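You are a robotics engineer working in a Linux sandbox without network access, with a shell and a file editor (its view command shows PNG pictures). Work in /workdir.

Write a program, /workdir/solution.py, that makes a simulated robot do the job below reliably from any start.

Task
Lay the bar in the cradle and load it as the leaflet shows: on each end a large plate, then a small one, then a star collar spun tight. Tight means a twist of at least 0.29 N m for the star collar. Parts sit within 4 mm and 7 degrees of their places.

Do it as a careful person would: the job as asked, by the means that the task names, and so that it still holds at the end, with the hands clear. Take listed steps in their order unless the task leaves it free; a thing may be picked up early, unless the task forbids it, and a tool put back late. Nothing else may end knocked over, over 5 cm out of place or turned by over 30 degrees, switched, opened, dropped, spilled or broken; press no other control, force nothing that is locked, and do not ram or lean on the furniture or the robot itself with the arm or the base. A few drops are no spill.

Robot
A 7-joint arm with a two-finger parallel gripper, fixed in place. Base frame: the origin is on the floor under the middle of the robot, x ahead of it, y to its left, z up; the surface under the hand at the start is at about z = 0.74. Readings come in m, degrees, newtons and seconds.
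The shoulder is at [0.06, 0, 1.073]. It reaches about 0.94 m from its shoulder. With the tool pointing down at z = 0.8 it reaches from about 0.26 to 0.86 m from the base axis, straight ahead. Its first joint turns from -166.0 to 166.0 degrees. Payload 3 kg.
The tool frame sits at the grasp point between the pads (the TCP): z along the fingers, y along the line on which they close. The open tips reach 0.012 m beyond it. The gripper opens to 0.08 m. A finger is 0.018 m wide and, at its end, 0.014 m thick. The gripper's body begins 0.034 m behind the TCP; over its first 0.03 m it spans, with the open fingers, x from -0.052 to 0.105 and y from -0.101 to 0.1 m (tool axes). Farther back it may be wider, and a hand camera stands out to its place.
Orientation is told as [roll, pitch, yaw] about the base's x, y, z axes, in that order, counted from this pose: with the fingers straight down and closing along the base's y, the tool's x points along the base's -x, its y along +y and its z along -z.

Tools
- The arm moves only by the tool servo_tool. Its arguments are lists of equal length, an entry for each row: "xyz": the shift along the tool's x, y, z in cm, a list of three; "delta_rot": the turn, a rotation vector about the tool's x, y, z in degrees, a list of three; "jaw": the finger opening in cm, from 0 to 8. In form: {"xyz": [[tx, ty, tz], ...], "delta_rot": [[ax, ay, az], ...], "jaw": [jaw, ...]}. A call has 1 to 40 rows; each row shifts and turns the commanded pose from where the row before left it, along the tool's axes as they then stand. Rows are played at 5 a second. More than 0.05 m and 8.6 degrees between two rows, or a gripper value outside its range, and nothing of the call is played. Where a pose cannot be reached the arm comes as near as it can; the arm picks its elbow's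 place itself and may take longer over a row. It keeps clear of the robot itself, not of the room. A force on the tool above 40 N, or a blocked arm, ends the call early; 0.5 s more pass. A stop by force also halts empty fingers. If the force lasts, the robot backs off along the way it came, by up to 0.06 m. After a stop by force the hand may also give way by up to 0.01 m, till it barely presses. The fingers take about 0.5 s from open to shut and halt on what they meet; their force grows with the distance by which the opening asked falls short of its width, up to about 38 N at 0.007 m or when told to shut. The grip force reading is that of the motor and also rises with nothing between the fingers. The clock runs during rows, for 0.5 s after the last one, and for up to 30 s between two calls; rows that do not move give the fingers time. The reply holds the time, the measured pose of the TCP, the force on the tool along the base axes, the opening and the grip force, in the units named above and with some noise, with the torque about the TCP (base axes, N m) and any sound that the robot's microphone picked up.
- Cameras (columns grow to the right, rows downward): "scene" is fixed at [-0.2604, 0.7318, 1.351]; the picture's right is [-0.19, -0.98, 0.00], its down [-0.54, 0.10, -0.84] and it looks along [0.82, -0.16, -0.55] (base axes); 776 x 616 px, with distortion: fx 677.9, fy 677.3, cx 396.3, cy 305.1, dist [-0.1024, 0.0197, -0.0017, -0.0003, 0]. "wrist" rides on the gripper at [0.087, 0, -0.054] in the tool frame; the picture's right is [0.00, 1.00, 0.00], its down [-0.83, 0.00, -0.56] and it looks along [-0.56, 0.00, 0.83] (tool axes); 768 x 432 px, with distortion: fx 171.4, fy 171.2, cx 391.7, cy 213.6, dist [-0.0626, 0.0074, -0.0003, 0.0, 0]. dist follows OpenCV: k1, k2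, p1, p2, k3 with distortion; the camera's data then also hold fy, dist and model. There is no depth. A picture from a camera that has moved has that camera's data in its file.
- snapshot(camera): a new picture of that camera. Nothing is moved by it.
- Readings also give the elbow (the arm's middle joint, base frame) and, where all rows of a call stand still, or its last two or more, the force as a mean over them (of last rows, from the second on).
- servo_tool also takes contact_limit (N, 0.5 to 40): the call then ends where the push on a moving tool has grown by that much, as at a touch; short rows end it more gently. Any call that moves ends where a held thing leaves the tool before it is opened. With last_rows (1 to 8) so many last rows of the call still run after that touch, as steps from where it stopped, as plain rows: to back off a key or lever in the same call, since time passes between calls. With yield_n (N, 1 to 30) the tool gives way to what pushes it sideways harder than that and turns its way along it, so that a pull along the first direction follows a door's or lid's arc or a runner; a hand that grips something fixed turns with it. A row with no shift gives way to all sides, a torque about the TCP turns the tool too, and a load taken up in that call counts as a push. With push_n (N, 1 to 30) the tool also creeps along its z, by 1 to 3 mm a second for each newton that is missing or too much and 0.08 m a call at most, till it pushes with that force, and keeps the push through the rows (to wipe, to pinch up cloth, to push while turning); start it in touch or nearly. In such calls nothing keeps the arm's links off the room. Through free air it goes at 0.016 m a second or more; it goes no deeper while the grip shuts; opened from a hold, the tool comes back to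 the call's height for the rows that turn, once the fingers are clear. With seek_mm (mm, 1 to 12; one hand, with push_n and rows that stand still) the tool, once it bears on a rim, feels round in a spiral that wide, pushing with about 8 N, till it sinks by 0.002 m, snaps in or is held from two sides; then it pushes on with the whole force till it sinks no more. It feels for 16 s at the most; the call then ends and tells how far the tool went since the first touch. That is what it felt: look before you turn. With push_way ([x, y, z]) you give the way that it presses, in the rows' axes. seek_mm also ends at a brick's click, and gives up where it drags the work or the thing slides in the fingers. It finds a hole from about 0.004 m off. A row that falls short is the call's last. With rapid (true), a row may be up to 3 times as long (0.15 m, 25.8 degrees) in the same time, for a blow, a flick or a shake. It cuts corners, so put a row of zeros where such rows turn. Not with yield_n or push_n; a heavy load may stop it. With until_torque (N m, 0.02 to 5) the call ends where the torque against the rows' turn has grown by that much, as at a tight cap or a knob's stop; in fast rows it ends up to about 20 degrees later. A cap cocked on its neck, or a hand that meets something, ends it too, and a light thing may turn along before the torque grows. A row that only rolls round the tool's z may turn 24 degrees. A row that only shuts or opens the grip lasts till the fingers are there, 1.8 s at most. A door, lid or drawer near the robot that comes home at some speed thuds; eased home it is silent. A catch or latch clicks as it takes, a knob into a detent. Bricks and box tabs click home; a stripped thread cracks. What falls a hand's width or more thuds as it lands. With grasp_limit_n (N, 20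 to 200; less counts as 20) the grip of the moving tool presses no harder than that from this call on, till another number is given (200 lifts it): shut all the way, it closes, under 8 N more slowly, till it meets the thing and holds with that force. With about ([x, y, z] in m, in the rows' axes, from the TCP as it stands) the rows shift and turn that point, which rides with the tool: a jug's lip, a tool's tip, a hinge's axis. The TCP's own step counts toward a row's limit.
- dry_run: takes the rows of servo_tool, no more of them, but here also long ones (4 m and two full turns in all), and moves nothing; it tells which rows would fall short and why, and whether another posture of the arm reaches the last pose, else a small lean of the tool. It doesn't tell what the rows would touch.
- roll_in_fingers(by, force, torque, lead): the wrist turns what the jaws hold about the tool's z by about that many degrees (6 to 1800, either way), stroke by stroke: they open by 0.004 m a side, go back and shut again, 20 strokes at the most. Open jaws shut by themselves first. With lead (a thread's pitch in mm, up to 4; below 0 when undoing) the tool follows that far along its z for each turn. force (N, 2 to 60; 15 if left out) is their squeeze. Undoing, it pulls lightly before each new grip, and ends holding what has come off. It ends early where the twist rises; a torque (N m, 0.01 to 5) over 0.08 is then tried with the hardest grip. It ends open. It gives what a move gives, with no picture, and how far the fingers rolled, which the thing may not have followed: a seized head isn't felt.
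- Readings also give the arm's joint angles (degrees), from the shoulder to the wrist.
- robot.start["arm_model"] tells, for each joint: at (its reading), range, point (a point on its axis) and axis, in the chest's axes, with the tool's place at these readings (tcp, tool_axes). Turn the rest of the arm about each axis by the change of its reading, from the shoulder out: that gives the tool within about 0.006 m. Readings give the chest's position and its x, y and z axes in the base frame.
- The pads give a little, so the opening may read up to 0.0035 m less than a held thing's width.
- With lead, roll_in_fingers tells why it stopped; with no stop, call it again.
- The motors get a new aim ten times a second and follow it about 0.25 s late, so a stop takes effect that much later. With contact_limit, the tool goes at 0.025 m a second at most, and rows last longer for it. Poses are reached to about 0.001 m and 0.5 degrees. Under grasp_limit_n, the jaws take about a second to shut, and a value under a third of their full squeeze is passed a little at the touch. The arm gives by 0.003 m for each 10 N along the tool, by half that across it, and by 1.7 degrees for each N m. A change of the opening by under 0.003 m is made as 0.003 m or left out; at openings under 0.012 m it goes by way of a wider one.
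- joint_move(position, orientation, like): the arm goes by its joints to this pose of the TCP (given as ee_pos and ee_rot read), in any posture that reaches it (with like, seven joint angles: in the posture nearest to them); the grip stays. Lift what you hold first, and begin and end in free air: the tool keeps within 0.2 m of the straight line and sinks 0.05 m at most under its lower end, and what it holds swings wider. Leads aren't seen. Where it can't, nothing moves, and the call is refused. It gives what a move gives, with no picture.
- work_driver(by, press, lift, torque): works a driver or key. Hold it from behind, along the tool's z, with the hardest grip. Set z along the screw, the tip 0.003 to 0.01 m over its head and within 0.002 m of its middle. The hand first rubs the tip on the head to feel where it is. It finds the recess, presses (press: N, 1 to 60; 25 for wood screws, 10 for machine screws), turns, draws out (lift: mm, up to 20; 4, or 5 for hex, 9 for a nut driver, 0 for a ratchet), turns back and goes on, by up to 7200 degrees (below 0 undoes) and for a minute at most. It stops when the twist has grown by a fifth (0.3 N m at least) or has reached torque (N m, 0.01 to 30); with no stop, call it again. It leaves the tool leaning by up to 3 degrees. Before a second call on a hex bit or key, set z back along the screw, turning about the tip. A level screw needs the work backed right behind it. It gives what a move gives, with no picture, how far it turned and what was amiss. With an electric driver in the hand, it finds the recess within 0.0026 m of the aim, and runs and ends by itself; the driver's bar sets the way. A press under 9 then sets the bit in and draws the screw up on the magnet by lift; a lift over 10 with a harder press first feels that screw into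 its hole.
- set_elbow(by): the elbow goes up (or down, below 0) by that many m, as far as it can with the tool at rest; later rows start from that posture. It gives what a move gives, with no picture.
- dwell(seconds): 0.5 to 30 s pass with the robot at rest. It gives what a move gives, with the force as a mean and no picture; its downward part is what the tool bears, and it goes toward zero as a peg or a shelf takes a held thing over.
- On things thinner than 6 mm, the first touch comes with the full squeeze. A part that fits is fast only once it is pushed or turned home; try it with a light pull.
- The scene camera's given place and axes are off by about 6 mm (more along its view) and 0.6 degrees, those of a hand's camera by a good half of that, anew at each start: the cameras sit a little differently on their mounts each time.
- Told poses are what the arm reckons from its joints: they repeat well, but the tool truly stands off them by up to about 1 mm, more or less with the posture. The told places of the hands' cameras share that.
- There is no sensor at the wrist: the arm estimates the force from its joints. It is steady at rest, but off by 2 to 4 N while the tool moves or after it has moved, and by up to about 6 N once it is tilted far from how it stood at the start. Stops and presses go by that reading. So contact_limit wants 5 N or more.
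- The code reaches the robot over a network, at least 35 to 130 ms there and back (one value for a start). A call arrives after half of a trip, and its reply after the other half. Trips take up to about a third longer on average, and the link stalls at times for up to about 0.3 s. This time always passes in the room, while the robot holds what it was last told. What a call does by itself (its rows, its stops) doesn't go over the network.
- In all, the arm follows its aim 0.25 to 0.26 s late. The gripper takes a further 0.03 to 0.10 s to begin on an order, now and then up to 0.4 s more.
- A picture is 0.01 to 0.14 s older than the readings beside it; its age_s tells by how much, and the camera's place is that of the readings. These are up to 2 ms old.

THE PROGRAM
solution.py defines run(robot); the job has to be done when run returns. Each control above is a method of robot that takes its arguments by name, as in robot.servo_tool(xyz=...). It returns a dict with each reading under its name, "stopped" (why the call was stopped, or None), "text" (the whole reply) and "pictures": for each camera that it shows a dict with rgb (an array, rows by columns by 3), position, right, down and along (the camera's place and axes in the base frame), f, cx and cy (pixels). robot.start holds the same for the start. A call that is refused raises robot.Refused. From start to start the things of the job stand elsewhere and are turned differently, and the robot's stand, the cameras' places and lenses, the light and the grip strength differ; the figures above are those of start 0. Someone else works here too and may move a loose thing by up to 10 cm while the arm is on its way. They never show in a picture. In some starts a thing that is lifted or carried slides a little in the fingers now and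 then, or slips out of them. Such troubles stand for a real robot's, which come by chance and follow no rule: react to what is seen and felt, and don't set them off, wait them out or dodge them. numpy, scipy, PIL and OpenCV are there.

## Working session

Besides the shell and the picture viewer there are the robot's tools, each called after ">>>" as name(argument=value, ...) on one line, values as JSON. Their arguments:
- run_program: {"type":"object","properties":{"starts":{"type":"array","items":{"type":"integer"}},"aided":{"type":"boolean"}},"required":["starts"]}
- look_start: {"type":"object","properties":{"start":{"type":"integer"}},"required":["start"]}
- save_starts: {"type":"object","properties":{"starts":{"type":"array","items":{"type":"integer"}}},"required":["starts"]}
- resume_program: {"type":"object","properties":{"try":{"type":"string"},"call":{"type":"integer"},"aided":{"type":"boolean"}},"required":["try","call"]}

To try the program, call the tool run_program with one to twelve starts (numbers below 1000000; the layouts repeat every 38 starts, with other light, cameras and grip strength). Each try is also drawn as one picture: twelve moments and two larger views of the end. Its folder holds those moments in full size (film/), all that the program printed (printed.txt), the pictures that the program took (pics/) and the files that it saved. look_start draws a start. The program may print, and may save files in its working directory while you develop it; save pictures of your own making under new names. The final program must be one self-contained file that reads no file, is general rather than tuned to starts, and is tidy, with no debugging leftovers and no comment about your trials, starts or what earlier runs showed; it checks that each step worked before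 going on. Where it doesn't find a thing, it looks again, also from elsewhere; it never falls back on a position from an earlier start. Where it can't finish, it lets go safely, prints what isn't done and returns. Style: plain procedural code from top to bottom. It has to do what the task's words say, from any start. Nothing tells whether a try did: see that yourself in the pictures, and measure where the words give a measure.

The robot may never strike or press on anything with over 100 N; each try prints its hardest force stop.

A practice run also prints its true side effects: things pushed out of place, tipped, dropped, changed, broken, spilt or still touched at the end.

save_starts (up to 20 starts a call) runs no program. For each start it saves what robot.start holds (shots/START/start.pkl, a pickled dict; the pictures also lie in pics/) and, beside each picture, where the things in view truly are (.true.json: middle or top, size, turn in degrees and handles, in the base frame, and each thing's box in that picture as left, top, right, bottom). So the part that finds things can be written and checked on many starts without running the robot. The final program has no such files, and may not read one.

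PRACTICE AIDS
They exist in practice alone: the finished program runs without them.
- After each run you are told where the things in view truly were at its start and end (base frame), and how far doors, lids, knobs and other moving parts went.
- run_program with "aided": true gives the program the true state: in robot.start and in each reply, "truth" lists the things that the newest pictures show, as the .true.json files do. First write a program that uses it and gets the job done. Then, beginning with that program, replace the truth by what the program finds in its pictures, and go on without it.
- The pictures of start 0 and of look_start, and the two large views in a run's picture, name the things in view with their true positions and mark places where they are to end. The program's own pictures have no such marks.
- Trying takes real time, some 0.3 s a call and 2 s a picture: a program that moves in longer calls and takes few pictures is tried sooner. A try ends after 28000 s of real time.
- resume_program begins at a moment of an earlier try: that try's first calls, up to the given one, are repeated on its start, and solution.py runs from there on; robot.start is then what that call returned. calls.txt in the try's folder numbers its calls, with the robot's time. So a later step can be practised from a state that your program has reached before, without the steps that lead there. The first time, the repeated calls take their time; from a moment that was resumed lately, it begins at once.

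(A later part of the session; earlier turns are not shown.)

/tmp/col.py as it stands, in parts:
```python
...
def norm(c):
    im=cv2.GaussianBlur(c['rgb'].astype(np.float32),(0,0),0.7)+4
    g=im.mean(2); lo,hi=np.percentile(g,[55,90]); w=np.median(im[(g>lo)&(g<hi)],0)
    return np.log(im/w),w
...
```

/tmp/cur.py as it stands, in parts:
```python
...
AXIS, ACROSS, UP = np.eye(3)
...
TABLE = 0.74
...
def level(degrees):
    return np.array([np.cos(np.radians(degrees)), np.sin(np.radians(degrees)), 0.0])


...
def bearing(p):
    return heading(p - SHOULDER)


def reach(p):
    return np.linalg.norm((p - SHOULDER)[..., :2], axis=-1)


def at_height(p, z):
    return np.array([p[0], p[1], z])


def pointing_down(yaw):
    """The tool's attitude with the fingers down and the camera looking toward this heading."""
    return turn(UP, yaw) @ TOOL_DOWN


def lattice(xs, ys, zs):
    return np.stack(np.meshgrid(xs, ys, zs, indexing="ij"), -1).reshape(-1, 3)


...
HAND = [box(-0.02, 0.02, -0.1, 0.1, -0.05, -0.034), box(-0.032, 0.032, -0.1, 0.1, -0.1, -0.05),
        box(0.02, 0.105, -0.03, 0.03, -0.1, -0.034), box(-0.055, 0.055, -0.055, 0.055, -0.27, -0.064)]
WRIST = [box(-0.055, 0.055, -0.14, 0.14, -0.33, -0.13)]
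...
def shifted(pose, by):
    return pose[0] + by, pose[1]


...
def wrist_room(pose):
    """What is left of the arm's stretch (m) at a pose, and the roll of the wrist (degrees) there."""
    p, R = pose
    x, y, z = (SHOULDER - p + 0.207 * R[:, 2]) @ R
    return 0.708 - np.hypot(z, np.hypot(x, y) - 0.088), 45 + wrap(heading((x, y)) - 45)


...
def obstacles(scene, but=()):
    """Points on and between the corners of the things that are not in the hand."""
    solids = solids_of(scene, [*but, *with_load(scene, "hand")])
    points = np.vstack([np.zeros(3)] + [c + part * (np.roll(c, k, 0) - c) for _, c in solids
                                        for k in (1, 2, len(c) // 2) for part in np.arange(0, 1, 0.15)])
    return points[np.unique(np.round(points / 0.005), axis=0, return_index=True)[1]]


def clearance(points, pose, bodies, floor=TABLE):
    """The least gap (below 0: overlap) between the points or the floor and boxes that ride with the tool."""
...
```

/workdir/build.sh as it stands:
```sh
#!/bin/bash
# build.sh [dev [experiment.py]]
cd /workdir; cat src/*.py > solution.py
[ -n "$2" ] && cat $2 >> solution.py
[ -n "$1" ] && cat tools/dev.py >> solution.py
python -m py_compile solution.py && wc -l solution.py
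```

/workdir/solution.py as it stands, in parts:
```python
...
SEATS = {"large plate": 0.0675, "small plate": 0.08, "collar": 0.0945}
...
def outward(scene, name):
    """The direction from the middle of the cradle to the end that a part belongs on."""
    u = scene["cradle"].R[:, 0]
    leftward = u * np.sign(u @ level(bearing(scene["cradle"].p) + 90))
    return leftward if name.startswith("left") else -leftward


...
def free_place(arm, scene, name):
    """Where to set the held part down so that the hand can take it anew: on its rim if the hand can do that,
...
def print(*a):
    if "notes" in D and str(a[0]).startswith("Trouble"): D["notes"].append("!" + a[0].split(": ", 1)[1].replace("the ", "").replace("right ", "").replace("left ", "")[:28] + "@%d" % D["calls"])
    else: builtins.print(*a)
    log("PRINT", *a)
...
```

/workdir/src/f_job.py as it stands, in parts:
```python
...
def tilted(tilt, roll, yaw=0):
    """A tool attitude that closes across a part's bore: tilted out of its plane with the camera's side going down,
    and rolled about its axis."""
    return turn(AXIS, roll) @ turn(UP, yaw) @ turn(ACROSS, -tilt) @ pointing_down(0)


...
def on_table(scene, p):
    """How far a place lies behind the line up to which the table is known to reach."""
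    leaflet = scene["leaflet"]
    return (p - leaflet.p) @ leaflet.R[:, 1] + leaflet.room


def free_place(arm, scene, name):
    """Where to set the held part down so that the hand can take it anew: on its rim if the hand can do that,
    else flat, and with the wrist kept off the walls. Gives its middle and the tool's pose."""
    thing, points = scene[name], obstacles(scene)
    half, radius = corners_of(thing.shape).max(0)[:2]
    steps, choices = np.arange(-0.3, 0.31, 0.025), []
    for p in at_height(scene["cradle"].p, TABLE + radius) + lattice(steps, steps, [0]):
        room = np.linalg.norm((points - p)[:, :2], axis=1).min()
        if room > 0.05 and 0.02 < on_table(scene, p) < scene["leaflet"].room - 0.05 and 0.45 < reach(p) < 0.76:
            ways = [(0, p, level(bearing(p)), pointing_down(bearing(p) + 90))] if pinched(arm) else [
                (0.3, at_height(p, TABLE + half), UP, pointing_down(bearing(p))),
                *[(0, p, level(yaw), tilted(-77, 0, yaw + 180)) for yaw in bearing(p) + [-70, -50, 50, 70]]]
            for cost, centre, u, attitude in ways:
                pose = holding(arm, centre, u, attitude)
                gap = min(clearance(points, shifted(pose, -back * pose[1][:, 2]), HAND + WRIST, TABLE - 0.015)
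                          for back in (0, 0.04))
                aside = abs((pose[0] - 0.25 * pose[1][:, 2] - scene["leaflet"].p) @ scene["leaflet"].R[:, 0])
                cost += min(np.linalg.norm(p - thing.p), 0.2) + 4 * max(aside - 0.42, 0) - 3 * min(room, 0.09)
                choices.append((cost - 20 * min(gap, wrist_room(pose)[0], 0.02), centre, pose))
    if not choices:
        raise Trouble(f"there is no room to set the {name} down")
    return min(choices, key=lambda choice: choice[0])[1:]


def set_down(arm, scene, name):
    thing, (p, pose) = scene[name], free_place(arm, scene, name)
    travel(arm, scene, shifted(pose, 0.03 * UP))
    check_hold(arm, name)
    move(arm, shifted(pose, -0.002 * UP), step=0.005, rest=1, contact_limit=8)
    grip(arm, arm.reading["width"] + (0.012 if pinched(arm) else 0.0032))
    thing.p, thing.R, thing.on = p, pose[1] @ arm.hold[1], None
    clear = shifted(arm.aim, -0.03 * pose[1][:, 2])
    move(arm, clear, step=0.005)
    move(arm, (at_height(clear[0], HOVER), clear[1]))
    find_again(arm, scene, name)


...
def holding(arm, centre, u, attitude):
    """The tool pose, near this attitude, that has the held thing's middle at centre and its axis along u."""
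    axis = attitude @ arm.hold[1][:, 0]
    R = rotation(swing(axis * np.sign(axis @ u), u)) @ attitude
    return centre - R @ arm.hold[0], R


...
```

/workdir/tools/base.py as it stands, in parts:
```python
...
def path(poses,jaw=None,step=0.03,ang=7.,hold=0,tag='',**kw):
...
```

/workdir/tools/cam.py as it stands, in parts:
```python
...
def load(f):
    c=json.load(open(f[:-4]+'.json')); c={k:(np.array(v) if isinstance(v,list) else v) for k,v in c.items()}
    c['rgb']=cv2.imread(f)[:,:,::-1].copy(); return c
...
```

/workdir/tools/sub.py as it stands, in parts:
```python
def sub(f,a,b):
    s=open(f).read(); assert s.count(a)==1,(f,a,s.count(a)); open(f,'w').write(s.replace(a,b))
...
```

```bash
cd /workdir && cat > /tmp/fp2.py <<'E'
import sys,pickle,glob; sys.path.insert(0,'/tmp'); import cur, solution_076 as old; from cur import *
np.set_printoptions(precision=2,suppress=True)
for f in ('469/state_102','469/state_243','469/state_78','460/state_96','467/state_111'):
    a,(scene,name)=pickle.load(open(f'/workdir/runs/078_start{f}.pkl','rb')); arm=SimpleNamespace(**a); out=[]
    for n in scene:
        if n.endswith('plate'): scene[n].p=scene['bar'].p+SEATS[n.split(' ',1)[1]]*outward(scene,n); scene[n].R=scene['cradle'].R; scene[n].on='cradle'
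    for m in (old,cur):
        p,pose=m.free_place(arm,scene,name); L=scene['leaflet']; out.append('%s z%.2f aside %.2f'%(p[:2],pose[1][2,2],(pose[0]-0.25*pose[1][:,2]-L.p)@L.R[:,0]))
    print(f,*out,sep=' | ')
E
python /tmp/fp2.py; ./build.sh && awk 'length>120{print FILENAME": "FNR": "length}' solution.py; diff /tmp/solution_076.py solution.py
```

```text
469/state_102 | [0.72 0.27] z-0.42 aside 0.62 | [0.72 0.27] z-0.91 aside 0.47
469/state_243 | [0.72 0.34] z-0.42 aside 0.65 | [0.72 0.27] z-0.91 aside 0.47
469/state_78 | [0.67 0.27] z-0.91 aside 0.52 | [0.6  0.44] z-0.91 aside 0.31
460/state_96 | [ 0.69 -0.05] z-0.42 aside 0.39 | [ 0.69 -0.05] z-0.42 aside 0.39
467/state_111 | [0.47 0.43] z-0.42 aside 0.25 | [0.47 0.43] z-0.42 aside 0.25
1347 solution.py
373a374,382
> def standing(views, shape, p, R, others):
>     """The best fit near a pose for a part that stands on the table on its rim."""
>     steps = np.arange(-6, 7) * 0.001
>     spots = at_height(p, TABLE - corners_of(shape)[:, 2].min()) + lattice(steps, steps, [0])
>     _, p, R = max((best_match(views, shape, spots, turn(UP, heading(R[:, 0]) + a)) for a in range(-15, 16, 3)),
>                   key=lambda f: f[0])
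>     return fit(views, shape, p, R, (3, 3, 0.5, 1, 0, 4), others, (3, 3, 2, 2))
> 
> 
392c401
<     return max((fit(views, shape, p, R, (3, 3, 3, 6, 6, 6), others, (3, 3, 2, 2)) for _, p, R in found),
---
>     free = max((fit(views, shape, p, R, (3, 3, 3, 6, 6, 6), others, (3, 3, 2, 2)) for _, p, R in found),
393a403,404
>     upright = standing(views, shape, *free[1:], others) if shape is COLLAR and abs(free[2][2, 0]) < 0.5 else free
>     return max(free, upright, key=lambda f: f[0] + 0.07 * (f is upright and abs(f[1][2] - free[1][2]) < 0.005))
658c669,670
<     for least in (0.42, 0.38, 0.34, 0.3, 0.26):
---
>     faint = thing.shape is COLLAR and not thing.on
>     for least in (0.15,) * 5 if faint else (0.42, 0.38, 0.34, 0.3, 0.26):
677c689
< def likely_places(views, scene, shape, centre, radius):
---
> def likely_places(views, scene, shape, centre, radius, least=0.04):
699c711
<     while score.max() > 0.04 and len(places) < 3:
---
>     while score.max() > least and len(places) < 3:
736c748,749
<             if seen > 0.43:
---
>             glitters = thing.shape is COLLAR and likely_places(views, rest, COLLAR, p, 0.012, least=0.32)
>             if seen > (0.26 if glitters else 0.43):
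891c904
<     else flat. Gives its middle and the tool's pose."""
---
>     else flat, and with the wrist kept off the walls. Gives its middle and the tool's pose."""
905,906c918,920
<                 cost += np.linalg.norm(p - thing.p) - 3 * min(room, 0.09) - 20 * min(gap, wrist_room(pose)[0], 0.02)
<                 choices.append((cost, centre, pose))
---
>                 aside = abs((pose[0] - 0.25 * pose[1][:, 2] - scene["leaflet"].p) @ scene["leaflet"].R[:, 0])
>                 cost += min(np.linalg.norm(p - thing.p), 0.2) + 4 * max(aside - 0.42, 0) - 3 * min(room, 0.09)
>                 choices.append((cost - 20 * min(gap, wrist_room(pose)[0], 0.02), centre, pose))
```

```bash
cd /workdir && cat > /tmp/fp3.py <<'E'
import sys,pickle,glob; sys.path.insert(0,'/tmp'); from cur import *
np.set_printoptions(precision=2,suppress=True)
a,(scene,name)=pickle.load(open('/workdir/runs/078_start469/state_102.pkl','rb')); arm=SimpleNamespace(**a)
for n in scene:
    if n.endswith('plate'): scene[n].p=scene['bar'].p+SEATS[n.split(' ',1)[1]]*outward(scene,n); scene[n].R=scene['cradle'].R; scene[n].on='cradle'
thing,points=scene[name],obstacles(scene); L=scene['leaflet']; print(L.p,L.room,scene['cradle'].p); steps=np.arange(-0.3,0.31,0.025); rows=[]
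for p in at_height(scene["cradle"].p, TABLE + 0.026) + lattice(steps, steps, [0]):
    room = np.linalg.norm((points - p)[:, :2], axis=1).min()
    if room > 0.05 and 0.02 < on_table(scene, p) < L.room - 0.05 and 0.45 < reach(p) < 0.76:
        for d in (-70,-50,50,70):
            yaw=bearing(p)+d; pose=holding(arm,p,level(yaw),tilted(-77,0,yaw+180))
            gap = min(clearance(points, shifted(pose, -back * pose[1][:, 2]), HAND + WRIST, TABLE - 0.015) for back in (0, 0.04))
            rows.append((round(min(gap,wrist_room(pose)[0]),3),round(gap,3),d,p[:2],round(room,2),round((pose[0]-0.25*pose[1][:,2]-L.p)@L.R[:,0],2)))
rows=[r for r in rows if abs(r[5])<0.56]; rows.sort(key=lambda r:-r[0])
for r in rows[:8]: print(*r)
E
python /tmp/fp3.py
```

```text
[0.45 0.73 0.74] 0.23278215685210546 [0.42 0.57 0.74]
-0.001 -0.001 70 [0.57 0.52] 0.05 0.46
-0.001 -0.001 70 [0.65 0.44] 0.1 0.55
-0.002 -0.002 70 [0.6  0.49] 0.08 0.49
-0.002 -0.002 70 [0.62 0.47] 0.1 0.52
-0.003 -0.003 50 [0.67 0.37] 0.06 0.55
-0.003 -0.003 50 [0.7  0.39] 0.09 0.55
-0.005 -0.005 50 [0.67 0.39] 0.07 0.54
-0.006 -0.006 70 [0.57 0.49] 0.06 0.47
```

```bash
cd /workdir && python - <<'E'
exec(open('tools/sub.py').read())
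sub('src/f_job.py','def free_place(arm, scene, name):','def free_place(arm, scene, name, flat_too):')
sub('src/f_job.py','''                (0.3, at_height(p, TABLE + half), UP, pointing_down(bearing(p))),
''','''                *[(0.3, at_height(p, TABLE + half), UP, pointing_down(bearing(p)))] * flat_too,
''')
sub('src/f_job.py','''def set_down(arm, scene, name):
    thing, (p, pose) = scene[name], free_place(arm, scene, name)''','''def set_down(arm, scene, name, flat_too):
    thing, (p, pose) = scene[name], free_place(arm, scene, name, flat_too)''')
sub('src/f_job.py','        set_down(arm, scene, name)\n','        set_down(arm, scene, name, flat_too=not direct)\n')
E
grep -n "set_down\|free_place" src/*.py; cat src/*.py > /tmp/cur.py; sed -i 's/p,pose=m.free_place(arm,scene,name);/p,pose=m.free_place(arm,scene,name,*([f.endswith(("78","87"))] if m is cur else []));/' /tmp/fp2.py; python /tmp/fp2.py; ./build.sh && awk 'length>120{print FILENAME": "FNR": "length}' solution.py; cp solution.py /tmp/solution_079.py; rm -rf /tmp/src_079; cp -r src /tmp/src_079; tail -5 solution.py
```

```text
src/f_job.py:100:def free_place(arm, scene, name, flat_too):
src/f_job.py:124:def set_down(arm, scene, name, flat_too):
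src/f_job.py:125:    thing, (p, pose) = scene[name], free_place(arm, scene, name, flat_too)
src/f_job.py:147:        set_down(arm, scene, name, flat_too=not direct)
469/state_102 | [0.72 0.27] z-0.42 aside 0.62 | [0.72 0.27] z-0.42 aside 0.28
469/state_243 | [0.72 0.34] z-0.42 aside 0.65 | [0.72 0.29] z-0.42 aside 0.26
469/state_78 | [0.67 0.27] z-0.91 aside 0.52 | [0.6  0.44] z-0.91 aside 0.31
460/state_96 | [ 0.69 -0.05] z-0.42 aside 0.39 | [ 0.69 -0.05] z-0.42 aside 0.39
467/state_111 | [0.47 0.43] z-0.42 aside 0.25 | [0.47 0.43] z-0.42 aside 0.25
1347 solution.py
        print("The dumbbell is loaded and both collars are tight.")
    except (Trouble, robot.Refused) as trouble:
        print(f"Stopped: {trouble}. Not done:", ", ".join(f"{verb} the {name}" for verb, _, name in steps))
    let_go(arm, scene)
    move(arm, (at_height(arm.aim[0], 1.0), arm.aim[1]), jaw=0.08)
```

```bash
cd /workdir && diff solution.py /tmp/solution_079.py && echo same && wc -l solution.py && python -c "import ast;ast.parse(open('solution.py').read());print('ok')"
```

```text
same
1347 solution.py
ok
```

>>> run_program(starts=[500,501,502,503,504,505,506,507,508,509,510,511])

```text
start 500: the program ran to its end; ended at 2418 s after 1442 calls; force stops 0; side effects: none; picture: runs/079_start500/film.png
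truly, at the start (base frame, m): dumbbell cradle middle [0.463, 0.545, 0.788], turned -113.0 degrees; dumbbell bar middle [0.351, 0.419, 0.762], turned -136.0 degrees; large weight plate middle [0.219, 0.645, 0.794], turned 33.0 degrees; small weight plate middle [0.193, 0.691, 0.784], turned -148.0 degrees; large weight plate middle [0.541, 0.366, 0.794], turned -155.0 degrees; small weight plate middle [0.561, 0.318, 0.784], turned 25.0 degrees; star collar middle [0.164, 0.734, 0.772], turned 116.0 degrees; star collar middle [0.584, 0.271, 0.772], turned -72.0 degrees; plate stand middle [0.192, 0.69, 0.751], turned -58.0 degrees
truly, at the end (base frame, m): dumbbell cradle middle [0.444, 0.528, 0.788], turned -36.0 degrees; dumbbell bar middle [0.445, 0.527, 0.825], turned 54.0 degrees; large weight plate middle [0.391, 0.568, 0.824], turned 54.0 degrees; small weight plate middle [0.382, 0.575, 0.824], turned 54.0 degrees; large weight plate middle [0.5, 0.488, 0.825], turned 54.0 degrees; star collar middle [0.369, 0.583, 0.825], turned 54.0 degrees; leaflet middle [0.579, 0.72, 0.873], turned -45.0 degrees; plate stand middle [0.192, 0.69, 0.751], turned -58.0 degrees; plate stand middle [0.561, 0.318, 0.751], turned -65.0 degrees
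The dumbbell is loaded and both collars are tight.

start 501: the program ran to its end; ended at 1918 s after 1092 calls; force stops 0; side effects: none; picture: runs/079_start501/film.png
truly, at the start (base frame, m): dumbbell cradle middle [0.349, 0.727, 0.788], turned -147.0 degrees; dumbbell bar middle [0.286, 0.545, 0.762], turned -132.0 degrees; large weight plate middle [0.141, 0.751, 0.794], turned 39.0 degrees; small weight plate middle [0.11, 0.793, 0.784], turned -141.0 degrees; large weight plate middle [0.511, 0.516, 0.794], turned -124.0 degrees; small weight plate middle [0.553, 0.484, 0.784], turned 56.0 degrees; star collar middle [0.077, 0.833, 0.772], turned 122.0 degrees; star collar middle [0.596, 0.456, 0.772], turned -41.0 degrees; plate stand middle [0.553, 0.485, 0.751], turned -34.0 degrees
truly, at the end (base frame, m): dumbbell cradle middle [0.313, 0.631, 0.788], turned 171.0 degrees; dumbbell bar middle [0.314, 0.631, 0.825], turned 80.0 degrees; large weight plate middle [0.248, 0.641, 0.825], turned 80.0 degrees; small weight plate middle [0.236, 0.643, 0.825], turned 80.0 degrees; large weight plate middle [0.381, 0.62, 0.824], turned 80.0 degrees; star collar middle [0.221, 0.647, 0.825], turned -100.0 degrees; plate stand middle [0.109, 0.793, 0.751], turned -51.0 degrees; leaflet middle [0.552, 0.808, 0.873], turned -45.0 degrees
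Trouble with the left collar: the left collar slipped out of the fingers.
The dumbbell is loaded and both collars are tight.

start 502: the program ran to its end; ended at 1510 s after 912 calls; force stops 1, the hardest at 40 N; side effects: none; picture: runs/079_start502/film.png
truly, at the start (base frame, m): dumbbell cradle middle [0.544, 0.548, 0.788], turned -128.0 degrees; dumbbell bar middle [0.421, 0.487, 0.762], turned -129.0 degrees; large weight plate middle [0.264, 0.735, 0.794], turned 51.0 degrees; small weight plate middle [0.225, 0.77, 0.784], turned -129.0 degrees; large weight plate middle [0.629, 0.298, 0.794], turned -111.0 degrees; small weight plate middle [0.676, 0.277, 0.784], turned 69.0 degrees; star collar middle [0.184, 0.802, 0.772], turned 135.0 degrees; star collar middle [0.725, 0.259, 0.772], turned -28.0 degrees
truly, at the end (base frame, m): dumbbell cradle middle [0.507, 0.514, 0.788], turned 153.0 degrees; dumbbell bar middle [0.508, 0.514, 0.825], turned -117.0 degrees; large weight plate middle [0.448, 0.546, 0.826], turned -117.0 degrees; small weight plate middle [0.437, 0.551, 0.826], turned -117.0 degrees; large weight plate middle [0.567, 0.482, 0.825], turned -117.0 degrees; star collar middle [0.424, 0.557, 0.825], turned 63.0 degrees; leaflet middle [0.689, 0.722, 0.873], turned -48.0 degrees; plate stand middle [0.225, 0.769, 0.751], turned -39.0 degrees
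The dumbbell is loaded and both collars are tight.

start 503: the program ran to its end; ended at 1620 s after 954 calls; force stops 1, the hardest at 40 N; side effects: none; picture: runs/079_start503/film.png
truly, at the start (base frame, m): dumbbell cradle middle [0.332, 0.671, 0.788], turned 86.0 degrees; dumbbell bar middle [0.213, 0.564, 0.762], turned -139.0 degrees; large weight plate middle [0.13, 0.752, 0.794], turned 81.0 degrees; small weight plate middle [0.079, 0.763, 0.784], turned -99.0 degrees; large weight plate middle [0.442, 0.375, 0.794], turned -146.0 degrees; small weight plate middle [0.469, 0.331, 0.784], turned 34.0 degrees; star collar middle [0.028, 0.769, 0.772], turned 165.0 degrees; star collar middle [0.499, 0.288, 0.772], turned -63.0 degrees
truly, at the end (base frame, m): dumbbell cradle middle [0.291, 0.647, 0.788], turned 166.0 degrees; dumbbell bar middle [0.292, 0.646, 0.825], turned 75.0 degrees; large weight plate middle [0.227, 0.664, 0.824], turned 75.0 degrees; small weight plate middle [0.215, 0.667, 0.824], turned 75.0 degrees; large weight plate middle [0.358, 0.629, 0.826], turned 75.0 degrees; star collar middle [0.201, 0.671, 0.825], turned 75.0 degrees; plate stand middle [0.079, 0.762, 0.751], turned -9.0 degrees; leaflet middle [0.544, 0.756, 0.873], turned -45.0 degrees
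Trouble with the right large plate: stopped in row 11: the held thing left the tool; the commanded pose is now the measured one.
Trouble with the left large plate: the left large plate slipped out of the fingers.
The dumbbell is loaded and both collars are tight.

start 504: the program ran to its end; ended at 1446 s after 848 calls; force stops 0; side effects: none; picture: runs/079_start504/film.png
truly, at the start (base frame, m): dumbbell cradle middle [0.372, 0.761, 0.788], turned 75.0 degrees; dumbbell bar middle [0.309, 0.607, 0.762], turned -132.0 degrees; large weight plate middle [0.174, 0.73, 0.794], turned 44.0 degrees; small weight plate middle [0.14, 0.769, 0.784], turned -136.0 degrees; large weight plate middle [0.545, 0.546, 0.794], turned -128.0 degrees; small weight plate middle [0.585, 0.512, 0.784], turned 52.0 degrees; star collar middle [0.104, 0.806, 0.772], turned 127.0 degrees; star collar middle [0.626, 0.481, 0.772], turned -44.0 degrees
truly, at the end (base frame, m): dumbbell cradle middle [0.374, 0.644, 0.788], turned 156.0 degrees; dumbbell bar middle [0.374, 0.644, 0.825], turned 65.0 degrees; large weight plate middle [0.312, 0.672, 0.824], turned 65.0 degrees; small weight plate middle [0.301, 0.678, 0.824], turned 65.0 degrees; large weight plate middle [0.435, 0.617, 0.824], turned 65.0 degrees; small weight plate middle [0.447, 0.612, 0.824], turned 65.0 degrees; star collar middle [0.288, 0.684, 0.825], turned 65.0 degrees; star collar middle [0.46, 0.605, 0.825], turned 65.0 degrees; plate stand middle [0.14, 0.768, 0.751], turned -46.0 degrees; leaflet middle [0.564, 0.867, 0.873], turned -45.0 degrees; plate stand middle [0.585, 0.513, 0.751], turned -38.0 degrees
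The dumbbell is loaded and both collars are tight.

start 505: the program ran to its end; ended at 1886 s after 1136 calls; force stops 0; side effects: none; picture: runs/079_start505/film.png
truly, at the start (base frame, m): dumbbell cradle middle [0.463, 0.583, 0.788], turned 37.0 degrees; dumbbell bar middle [0.39, 0.474, 0.762], turned -133.0 degrees; large weight plate middle [0.223, 0.696, 0.794], turned 24.0 degrees; small weight plate middle [0.204, 0.745, 0.784], turned -156.0 degrees; large weight plate middle [0.594, 0.441, 0.794], turned -136.0 degrees; small weight plate middle [0.628, 0.401, 0.784], turned 44.0 degrees; star collar middle [0.181, 0.792, 0.772], turned 108.0 degrees; star collar middle [0.665, 0.364, 0.772], turned -53.0 degrees; plate stand middle [0.629, 0.402, 0.751], turned -46.0 degrees
truly, at the end (base frame, m): dumbbell cradle middle [0.384, 0.604, 0.788], turned -22.0 degrees; dumbbell bar middle [0.383, 0.605, 0.825], turned 67.0 degrees; large weight plate middle [0.321, 0.63, 0.824], turned 67.0 degrees; small weight plate middle [0.309, 0.635, 0.824], turned 67.0 degrees; large weight plate middle [0.446, 0.579, 0.824], turned 67.0 degrees; star collar middle [0.296, 0.641, 0.825], turned -113.0 degrees; plate stand middle [0.203, 0.745, 0.751], turned -66.0 degrees; leaflet middle [0.654, 0.68, 0.873], turned -47.0 degrees
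The dumbbell is loaded and both collars are tight.

start 506: the program ran to its end; ended at 2044 s after 1238 calls; force stops 0; side effects: none; picture: runs/079_start506/film.png
truly, at the start (base frame, m): dumbbell cradle middle [0.577, 0.543, 0.788], turned 73.0 degrees; dumbbell bar middle [0.445, 0.46, 0.762], turned -127.0 degrees; large weight plate middle [0.309, 0.642, 0.794], turned 38.0 degrees; small weight plate middle [0.28, 0.685, 0.784], turned -142.0 degrees; large weight plate middle [0.733, 0.314, 0.794], turned -115.0 degrees; small weight plate middle [0.779, 0.289, 0.784], turned 65.0 degrees; star collar middle [0.247, 0.725, 0.772], turned 121.0 degrees; star collar middle [0.827, 0.269, 0.772], turned -31.0 degrees; plate stand middle [0.279, 0.684, 0.751], turned -52.0 degrees
truly, at the end (base frame, m): dumbbell cradle middle [0.539, 0.494, 0.788], turned 136.0 degrees; dumbbell bar middle [0.538, 0.495, 0.825], turned -135.0 degrees; large weight plate middle [0.489, 0.542, 0.825], turned -135.0 degrees; small weight plate middle [0.481, 0.551, 0.824], turned -135.0 degrees; large weight plate middle [0.585, 0.447, 0.825], turned -135.0 degrees; small weight plate middle [0.594, 0.439, 0.825], turned -135.0 degrees; star collar middle [0.47, 0.562, 0.825], turned -135.0 degrees; star collar middle [0.605, 0.429, 0.825], turned -135.0 degrees; plate stand middle [0.279, 0.684, 0.751], turned -52.0 degrees; leaflet middle [0.764, 0.659, 0.873], turned -46.0 degrees
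Trouble with the right collar: the right collar slipped out of the fingers.
The dumbbell is loaded and both collars are tight.

start 507: the program ran to its end; ended at 1556 s after 927 calls; force stops 0; side effects: none; picture: runs/079_start507/film.png
truly, at the start (base frame, m): dumbbell cradle middle [0.441, 0.583, 0.788], turned 36.0 degrees; dumbbell bar middle [0.324, 0.525, 0.762], turned -133.0 degrees; large weight plate middle [0.208, 0.658, 0.794], turned 32.0 degrees; small weight plate middle [0.182, 0.704, 0.784], turned -148.0 degrees; large weight plate middle [0.511, 0.371, 0.794], turned -128.0 degrees; small weight plate middle [0.55, 0.337, 0.784], turned 51.0 degrees; star collar middle [0.154, 0.748, 0.772], turned 115.0 degrees; plate stand middle [0.182, 0.704, 0.751], turned -58.0 degrees
truly, at the end (base frame, m): dumbbell cradle middle [0.425, 0.566, 0.788], turned -24.0 degrees; dumbbell bar middle [0.426, 0.565, 0.825], turned 66.0 degrees; large weight plate middle [0.365, 0.594, 0.825], turned -114.0 degrees; small weight plate middle [0.354, 0.599, 0.825], turned -114.0 degrees; large weight plate middle [0.488, 0.537, 0.826], turned -114.0 degrees; star collar middle [0.34, 0.604, 0.825], turned 66.0 degrees; plate stand middle [0.182, 0.703, 0.751], turned -58.0 degrees; leaflet middle [0.538, 0.808, 0.873], turned -44.0 degrees; plate stand middle [0.551, 0.337, 0.751], turned -38.0 degrees
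The dumbbell is loaded and both collars are tight.

start 508: the program ran to its end; ended at 1501 s after 900 calls; force stops 0; side effects: none; picture: runs/079_start508/film.png
truly, at the start (base frame, m): dumbbell cradle middle [0.412, 0.621, 0.788], turned 132.0 degrees; dumbbell bar middle [0.338, 0.471, 0.762], turned -139.0 degrees; large weight plate middle [0.219, 0.688, 0.794], turned 29.0 degrees; small weight plate middle [0.196, 0.735, 0.784], turned -151.0 degrees; large weight plate middle [0.52, 0.399, 0.794], turned -139.0 degrees; small weight plate middle [0.551, 0.357, 0.784], turned 41.0 degrees; star collar middle [0.17, 0.78, 0.772], turned 113.0 degrees; star collar middle [0.586, 0.319, 0.772], turned -56.0 degrees; plate stand middle [0.552, 0.358, 0.751], turned -49.0 degrees; plate stand middle [0.195, 0.734, 0.751], turned -61.0 degrees
truly, at the end (base frame, m): dumbbell cradle middle [0.396, 0.592, 0.788], turned 145.0 degrees; dumbbell bar middle [0.395, 0.593, 0.825], turned -126.0 degrees; large weight plate middle [0.34, 0.633, 0.826], turned -126.0 degrees; small weight plate middle [0.33, 0.64, 0.826], turned -126.0 degrees; large weight plate middle [0.45, 0.553, 0.826], turned -126.0 degrees; star collar middle [0.318, 0.648, 0.825], turned 54.0 degrees; plate stand middle [0.195, 0.735, 0.751], turned -61.0 degrees; leaflet middle [0.614, 0.756, 0.873], turned -45.0 degrees
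The dumbbell is loaded and both collars are tight.

start 509: the program ran to its end; ended at 1800 s after 1080 calls; force stops 0; side effects: none; picture: runs/079_start509/film.png
truly, at the start (base frame, m): dumbbell cradle middle [0.55, 0.442, 0.788], turned -57.0 degrees; dumbbell bar middle [0.363, 0.401, 0.762], turned -124.0 degrees; large weight plate middle [0.332, 0.599, 0.794], turned 11.0 degrees; small weight plate middle [0.325, 0.65, 0.784], turned -169.0 degrees; large weight plate middle [0.684, 0.341, 0.794], turned -168.0 degrees; small weight plate middle [0.691, 0.29, 0.784], turned 11.0 degrees; star collar middle [0.314, 0.701, 0.772], turned 95.0 degrees; star collar middle [0.703, 0.239, 0.772], turned -85.0 degrees; plate stand middle [0.324, 0.65, 0.751], turned -79.0 degrees
truly, at the end (base frame, m): dumbbell cradle middle [0.522, 0.435, 0.788], turned -50.0 degrees; dumbbell bar middle [0.523, 0.434, 0.825], turned 39.0 degrees; large weight plate middle [0.481, 0.487, 0.826], turned 39.0 degrees; small weight plate middle [0.473, 0.497, 0.826], turned 39.0 degrees; large weight plate middle [0.566, 0.382, 0.825], turned 39.0 degrees; star collar middle [0.463, 0.508, 0.825], turned 39.0 degrees; leaflet middle [0.631, 0.659, 0.873], turned -44.0 degrees; plate stand middle [0.324, 0.65, 0.751], turned -79.0 degrees; plate stand middle [0.692, 0.29, 0.751], turned -78.0 degrees
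Trouble with the left large plate: stopped in row 6: the held thing left the tool; the commanded pose is now the measured one.
The dumbbell is loaded and both collars are tight.

start 510: the program ran to its end; ended at 1413 s after 816 calls; force stops 0; side effects: none; picture: runs/079_start510/film.png
truly, at the start (base frame, m): dumbbell cradle middle [0.435, 0.607, 0.788], turned -155.0 degrees; dumbbell bar middle [0.372, 0.457, 0.762], turned -141.0 degrees; large weight plate middle [0.274, 0.779, 0.794], turned 66.0 degrees; small weight plate middle [0.228, 0.802, 0.784], turned -114.0 degrees; large weight plate middle [0.527, 0.369, 0.794], turned -123.0 degrees; small weight plate middle [0.569, 0.338, 0.784], turned 57.0 degrees; star collar middle [0.18, 0.822, 0.772], turned 150.0 degrees; star collar middle [0.613, 0.311, 0.772], turned -40.0 degrees; plate stand middle [0.228, 0.801, 0.751], turned -24.0 degrees
truly, at the end (base frame, m): dumbbell cradle middle [0.412, 0.584, 0.788], turned 157.0 degrees; dumbbell bar middle [0.411, 0.584, 0.825], turned -113.0 degrees; large weight plate middle [0.349, 0.61, 0.826], turned -113.0 degrees; small weight plate middle [0.338, 0.615, 0.826], turned -113.0 degrees; large weight plate middle [0.473, 0.557, 0.824], turned -113.0 degrees; small weight plate middle [0.485, 0.552, 0.824], turned -113.0 degrees; star collar middle [0.325, 0.621, 0.825], turned -113.0 degrees; star collar middle [0.498, 0.547, 0.825], turned -113.0 degrees; plate stand middle [0.229, 0.803, 0.751], turned -24.0 degrees; leaflet middle [0.627, 0.734, 0.873], turned -45.0 degrees
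The dumbbell is loaded and both collars are tight.

start 511: the program ran to its end; ended at 1708 s after 1004 calls; force stops 0; side effects: none; picture: runs/079_start511/film.png
truly, at the start (base frame, m): dumbbell cradle middle [0.513, 0.624, 0.788], turned -36.0 degrees; dumbbell bar middle [0.367, 0.508, 0.762], turned -131.0 degrees; large weight plate middle [0.307, 0.753, 0.794], turned 9.0 degrees; small weight plate middle [0.302, 0.805, 0.784], turned -171.0 degrees; large weight plate middle [0.655, 0.479, 0.794], turned -140.0 degrees; small weight plate middle [0.686, 0.437, 0.784], turned 40.0 degrees; star collar middle [0.293, 0.856, 0.772], turned 93.0 degrees; star collar middle [0.721, 0.398, 0.772], turned -57.0 degrees
truly, at the end (base frame, m): dumbbell cradle middle [0.461, 0.554, 0.788], turned -34.0 degrees; dumbbell bar middle [0.462, 0.553, 0.825], turned 56.0 degrees; large weight plate middle [0.407, 0.592, 0.825], turned -124.0 degrees; small weight plate middle [0.397, 0.599, 0.825], turned -124.0 degrees; large weight plate middle [0.518, 0.516, 0.825], turned 56.0 degrees; star collar middle [0.384, 0.606, 0.825], turned 56.0 degrees; plate stand middle [0.308, 0.776, 0.751], turned -81.0 degrees; leaflet middle [0.665, 0.76, 0.873], turned -45.0 degrees; plate stand middle [0.687, 0.438, 0.751], turned -50.0 degrees
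Trouble with the left large plate: stopped in row 10: the held thing left the tool; the commanded pose is now the measured one.
The dumbbell is loaded and both collars are tight.
```

```bash
cd /workdir && cat tools/ends.py && python tools/ends.py 079 && ls runs/079_start500 runs/079_start500/film | head -40
```

```text
import sys, glob, json, numpy as np
from PIL import Image, ImageDraw
runs = sorted(glob.glob('runs/%s_start*' % sys.argv[1]))
W, H = 210, 170
sheet = Image.new('RGB', (W * 6, H * ((len(runs) + 2) // 3)))
for i, r in enumerate(runs):
    js = sorted(glob.glob(r + '/pics/*_wrist.json'), key=lambda f: int(f.split('/')[-1].split('_')[0]))
    J = [json.load(open(f)) for f in js]
    last = len(js) - 1
    a = np.array(J[last]['along'])[:2]
    other = max(k for k in range(len(js)) if np.array(J[k]['along'])[:2] @ a < 0)
    for j, k in enumerate((other, last)):
        im = Image.open(js[k][:-5] + '.png').crop((392 - 84, 150, 392 + 84, 286)).resize((W, H), Image.LANCZOS)
        ImageDraw.Draw(im).text((2, 2), r.split('start')[1] + ' ' + 'RL'[j] + ' ' + js[k].split('/')[-1].split('_')[0], fill=(255, 255, 0))
        sheet.paste(im, (W * (2 * (i % 3) + j), H * (i // 3)))
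sheet.save('out/ends_%s.png' % sys.argv[1])
runs/079_start500:
calls.txt
film
film.png
pics
printed.txt
solution.py

runs/079_start500/film:
00_0s.png
01_65s.png
02_147s.png
03_234s.png
04_360s.png
05_550s.png
06_839s.png
07_1034s.png
08_1272s.png
09_1565s.png
10_2143s.png
11_2418s.png
```

View /workdir/out/ends_079.png

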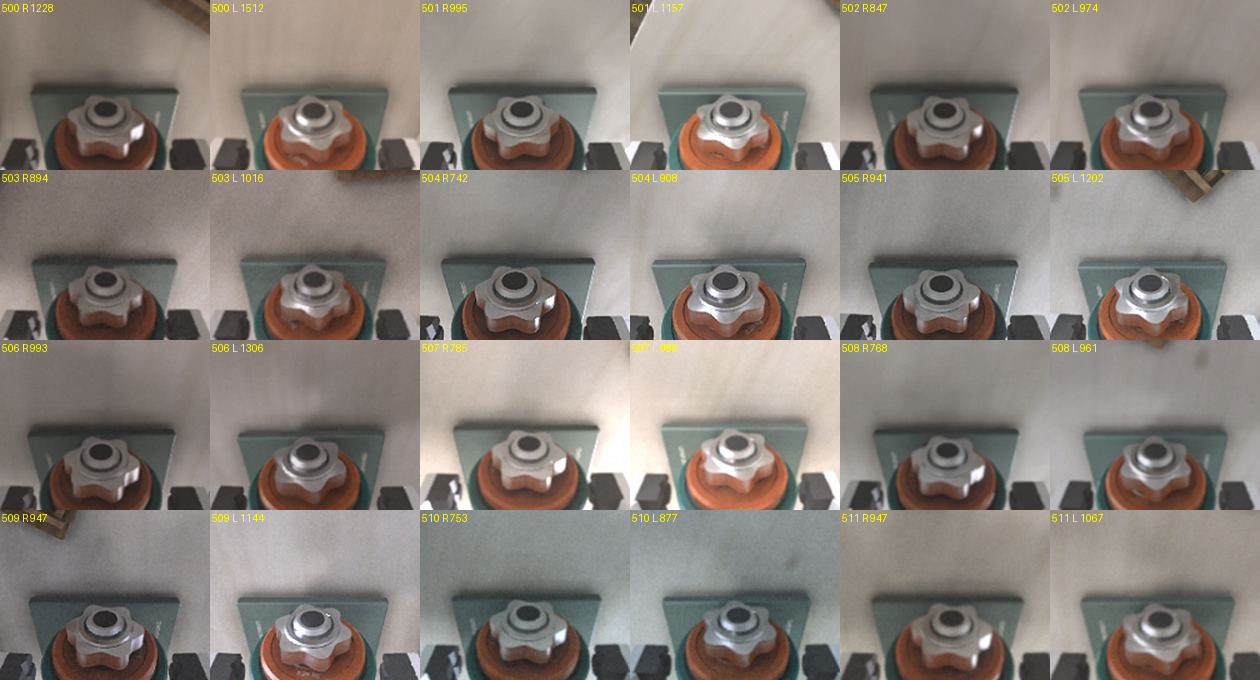

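```bash
cd /workdir && cat > /tmp/seats.py <<'EOF'
import numpy as np
E = {
500: ([0.444,0.528],[0.445,0.527,0.825],[('L',[0.391,0.568,0.824]),('S',[0.382,0.575,0.824]),('L',[0.5,0.488,0.825]),('C',[0.369,0.583,0.825])]),
501: ([0.313,0.631],[0.314,0.631,0.825],[('L',[0.248,0.641,0.825]),('S',[0.236,0.643,0.825]),('L',[0.381,0.62,0.824]),('C',[0.221,0.647,0.825])]),
502: ([0.507,0.514],[0.508,0.514,0.825],[('L',[0.448,0.546,0.826]),('S',[0.437,0.551,0.826]),('L',[0.567,0.482,0.825]),('C',[0.424,0.557,0.825])]),
503: ([0.291,0.647],[0.292,0.646,0.825],[('L',[0.227,0.664,0.824]),('S',[0.215,0.667,0.824]),('L',[0.358,0.629,0.826]),('C',[0.201,0.671,0.825])]),
504: ([0.374,0.644],[0.374,0.644,0.825],[('L',[0.312,0.672,0.824]),('S',[0.301,0.678,0.824]),('L',[0.435,0.617,0.824]),('S',[0.447,0.612,0.824]),('C',[0.288,0.684,0.825]),('C',[0.46,0.605,0.825])]),
505: ([0.384,0.604],[0.383,0.605,0.825],[('L',[0.321,0.63,0.824]),('S',[0.309,0.635,0.824]),('L',[0.446,0.579,0.824]),('C',[0.296,0.641,0.825])]),
506: ([0.539,0.494],[0.538,0.495,0.825],[('L',[0.489,0.542,0.825]),('S',[0.481,0.551,0.824]),('L',[0.585,0.447,0.825]),('S',[0.594,0.439,0.825]),('C',[0.47,0.562,0.825]),('C',[0.605,0.429,0.825])]),
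507: ([0.425,0.566],[0.426,0.565,0.825],[('L',[0.365,0.594,0.825]),('S',[0.354,0.599,0.825]),('L',[0.488,0.537,0.826]),('C',[0.34,0.604,0.825])]),
508: ([0.396,0.592],[0.395,0.593,0.825],[('L',[0.34,0.633,0.826]),('S',[0.33,0.64,0.826]),('L',[0.45,0.553,0.826]),('C',[0.318,0.648,0.825])]),
509: ([0.522,0.435],[0.523,0.434,0.825],[('L',[0.481,0.487,0.826]),('S',[0.473,0.497,0.826]),('L',[0.566,0.382,0.825]),('C',[0.463,0.508,0.825])]),
510: ([0.412,0.584],[0.411,0.584,0.825],[('L',[0.349,0.61,0.826]),('S',[0.338,0.615,0.826]),('L',[0.473,0.557,0.824]),('S',[0.485,0.552,0.824]),('C',[0.325,0.621,0.825]),('C',[0.498,0.547,0.825])]),
511: ([0.461,0.554],[0.462,0.553,0.825],[('L',[0.407,0.592,0.825]),('S',[0.397,0.599,0.825]),('L',[0.518,0.516,0.825]),('C',[0.384,0.606,0.825])]),
}
seat = {'L': .0675, 'S': .080, 'C': .0945}
for s, (c, b, parts) in E.items():
    print(s, 'bar off cradle %.1f mm' % (1e3*np.linalg.norm(np.subtract(c, b[:2]))), ' '.join('%s%+.1f' % (k, 1e3*(np.linalg.norm(np.subtract(p, b))-seat[k])) for k, p in parts))
EOF
python /tmp/seats.py; for s in 502 503; do echo == $s; grep -n -i -E "force|stopp" runs/079_start$s/calls.txt | head -8; done; head -5 runs/079_start502/calls.txt | cut -c1-300
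python - <<'EOF'
from PIL import Image, ImageDraw
import glob
rs = sorted(glob.glob('/workdir/runs/079_start*'))
W,H=388,308
sheet=Image.new('RGB',(W*4,H*3))
for i,r in enumerate(rs):
    f=sorted(glob.glob(r+'/film/11_*.png'))[0]
    im=Image.open(f).convert('RGB'); 
    im=im.resize((W,H),Image.LANCZOS); ImageDraw.Draw(im).text((3,3),r[-3:],fill=(255,255,0))
    sheet.paste(im,(W*(i%4),H*(i//4)))
sheet.save('/workdir/out/last_079.png')
EOF
```

```text
500 bar off cradle 1.4 mm L+0.3 S-0.8 L-0.1 C-0.1
501 bar off cradle 1.0 mm L-0.7 S-1.1 L+0.4 C-0.1
502 bar off cradle 1.0 mm L+0.5 S+0.1 L-0.4 C-0.1
503 bar off cradle 1.4 mm L-0.0 S-0.2 L+0.7 C-0.1
504 bar off cradle 0.0 mm L+0.5 S+0.5 L-0.8 S-0.3 C+0.3 C-0.1
505 bar off cradle 1.4 mm L-0.6 S-0.1 L+0.7 C-0.3
506 bar off cradle 1.4 mm L+0.4 S-0.1 L-0.3 S-0.8 C+1.0 C-0.5
507 bar off cradle 1.4 mm L+0.0 S-0.4 L+0.5 C-0.1
508 bar off cradle 1.4 mm L+0.5 S+0.2 L+0.5 C+0.1
509 bar off cradle 1.4 mm L+0.1 S+0.4 L-0.0 C+0.8
510 bar off cradle 1.0 mm L-0.3 S-0.7 L+0.1 S+0.6 C-0.9 C+0.0
511 bar off cradle 1.4 mm L-0.1 S-0.4 L-0.4 C-0.2
== 502
== 503
1 5.1 s servo_tool
2 5.1 s snapshot
3 8.0 s servo_tool
4 8.0 s snapshot
5 11.0 s servo_tool
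```

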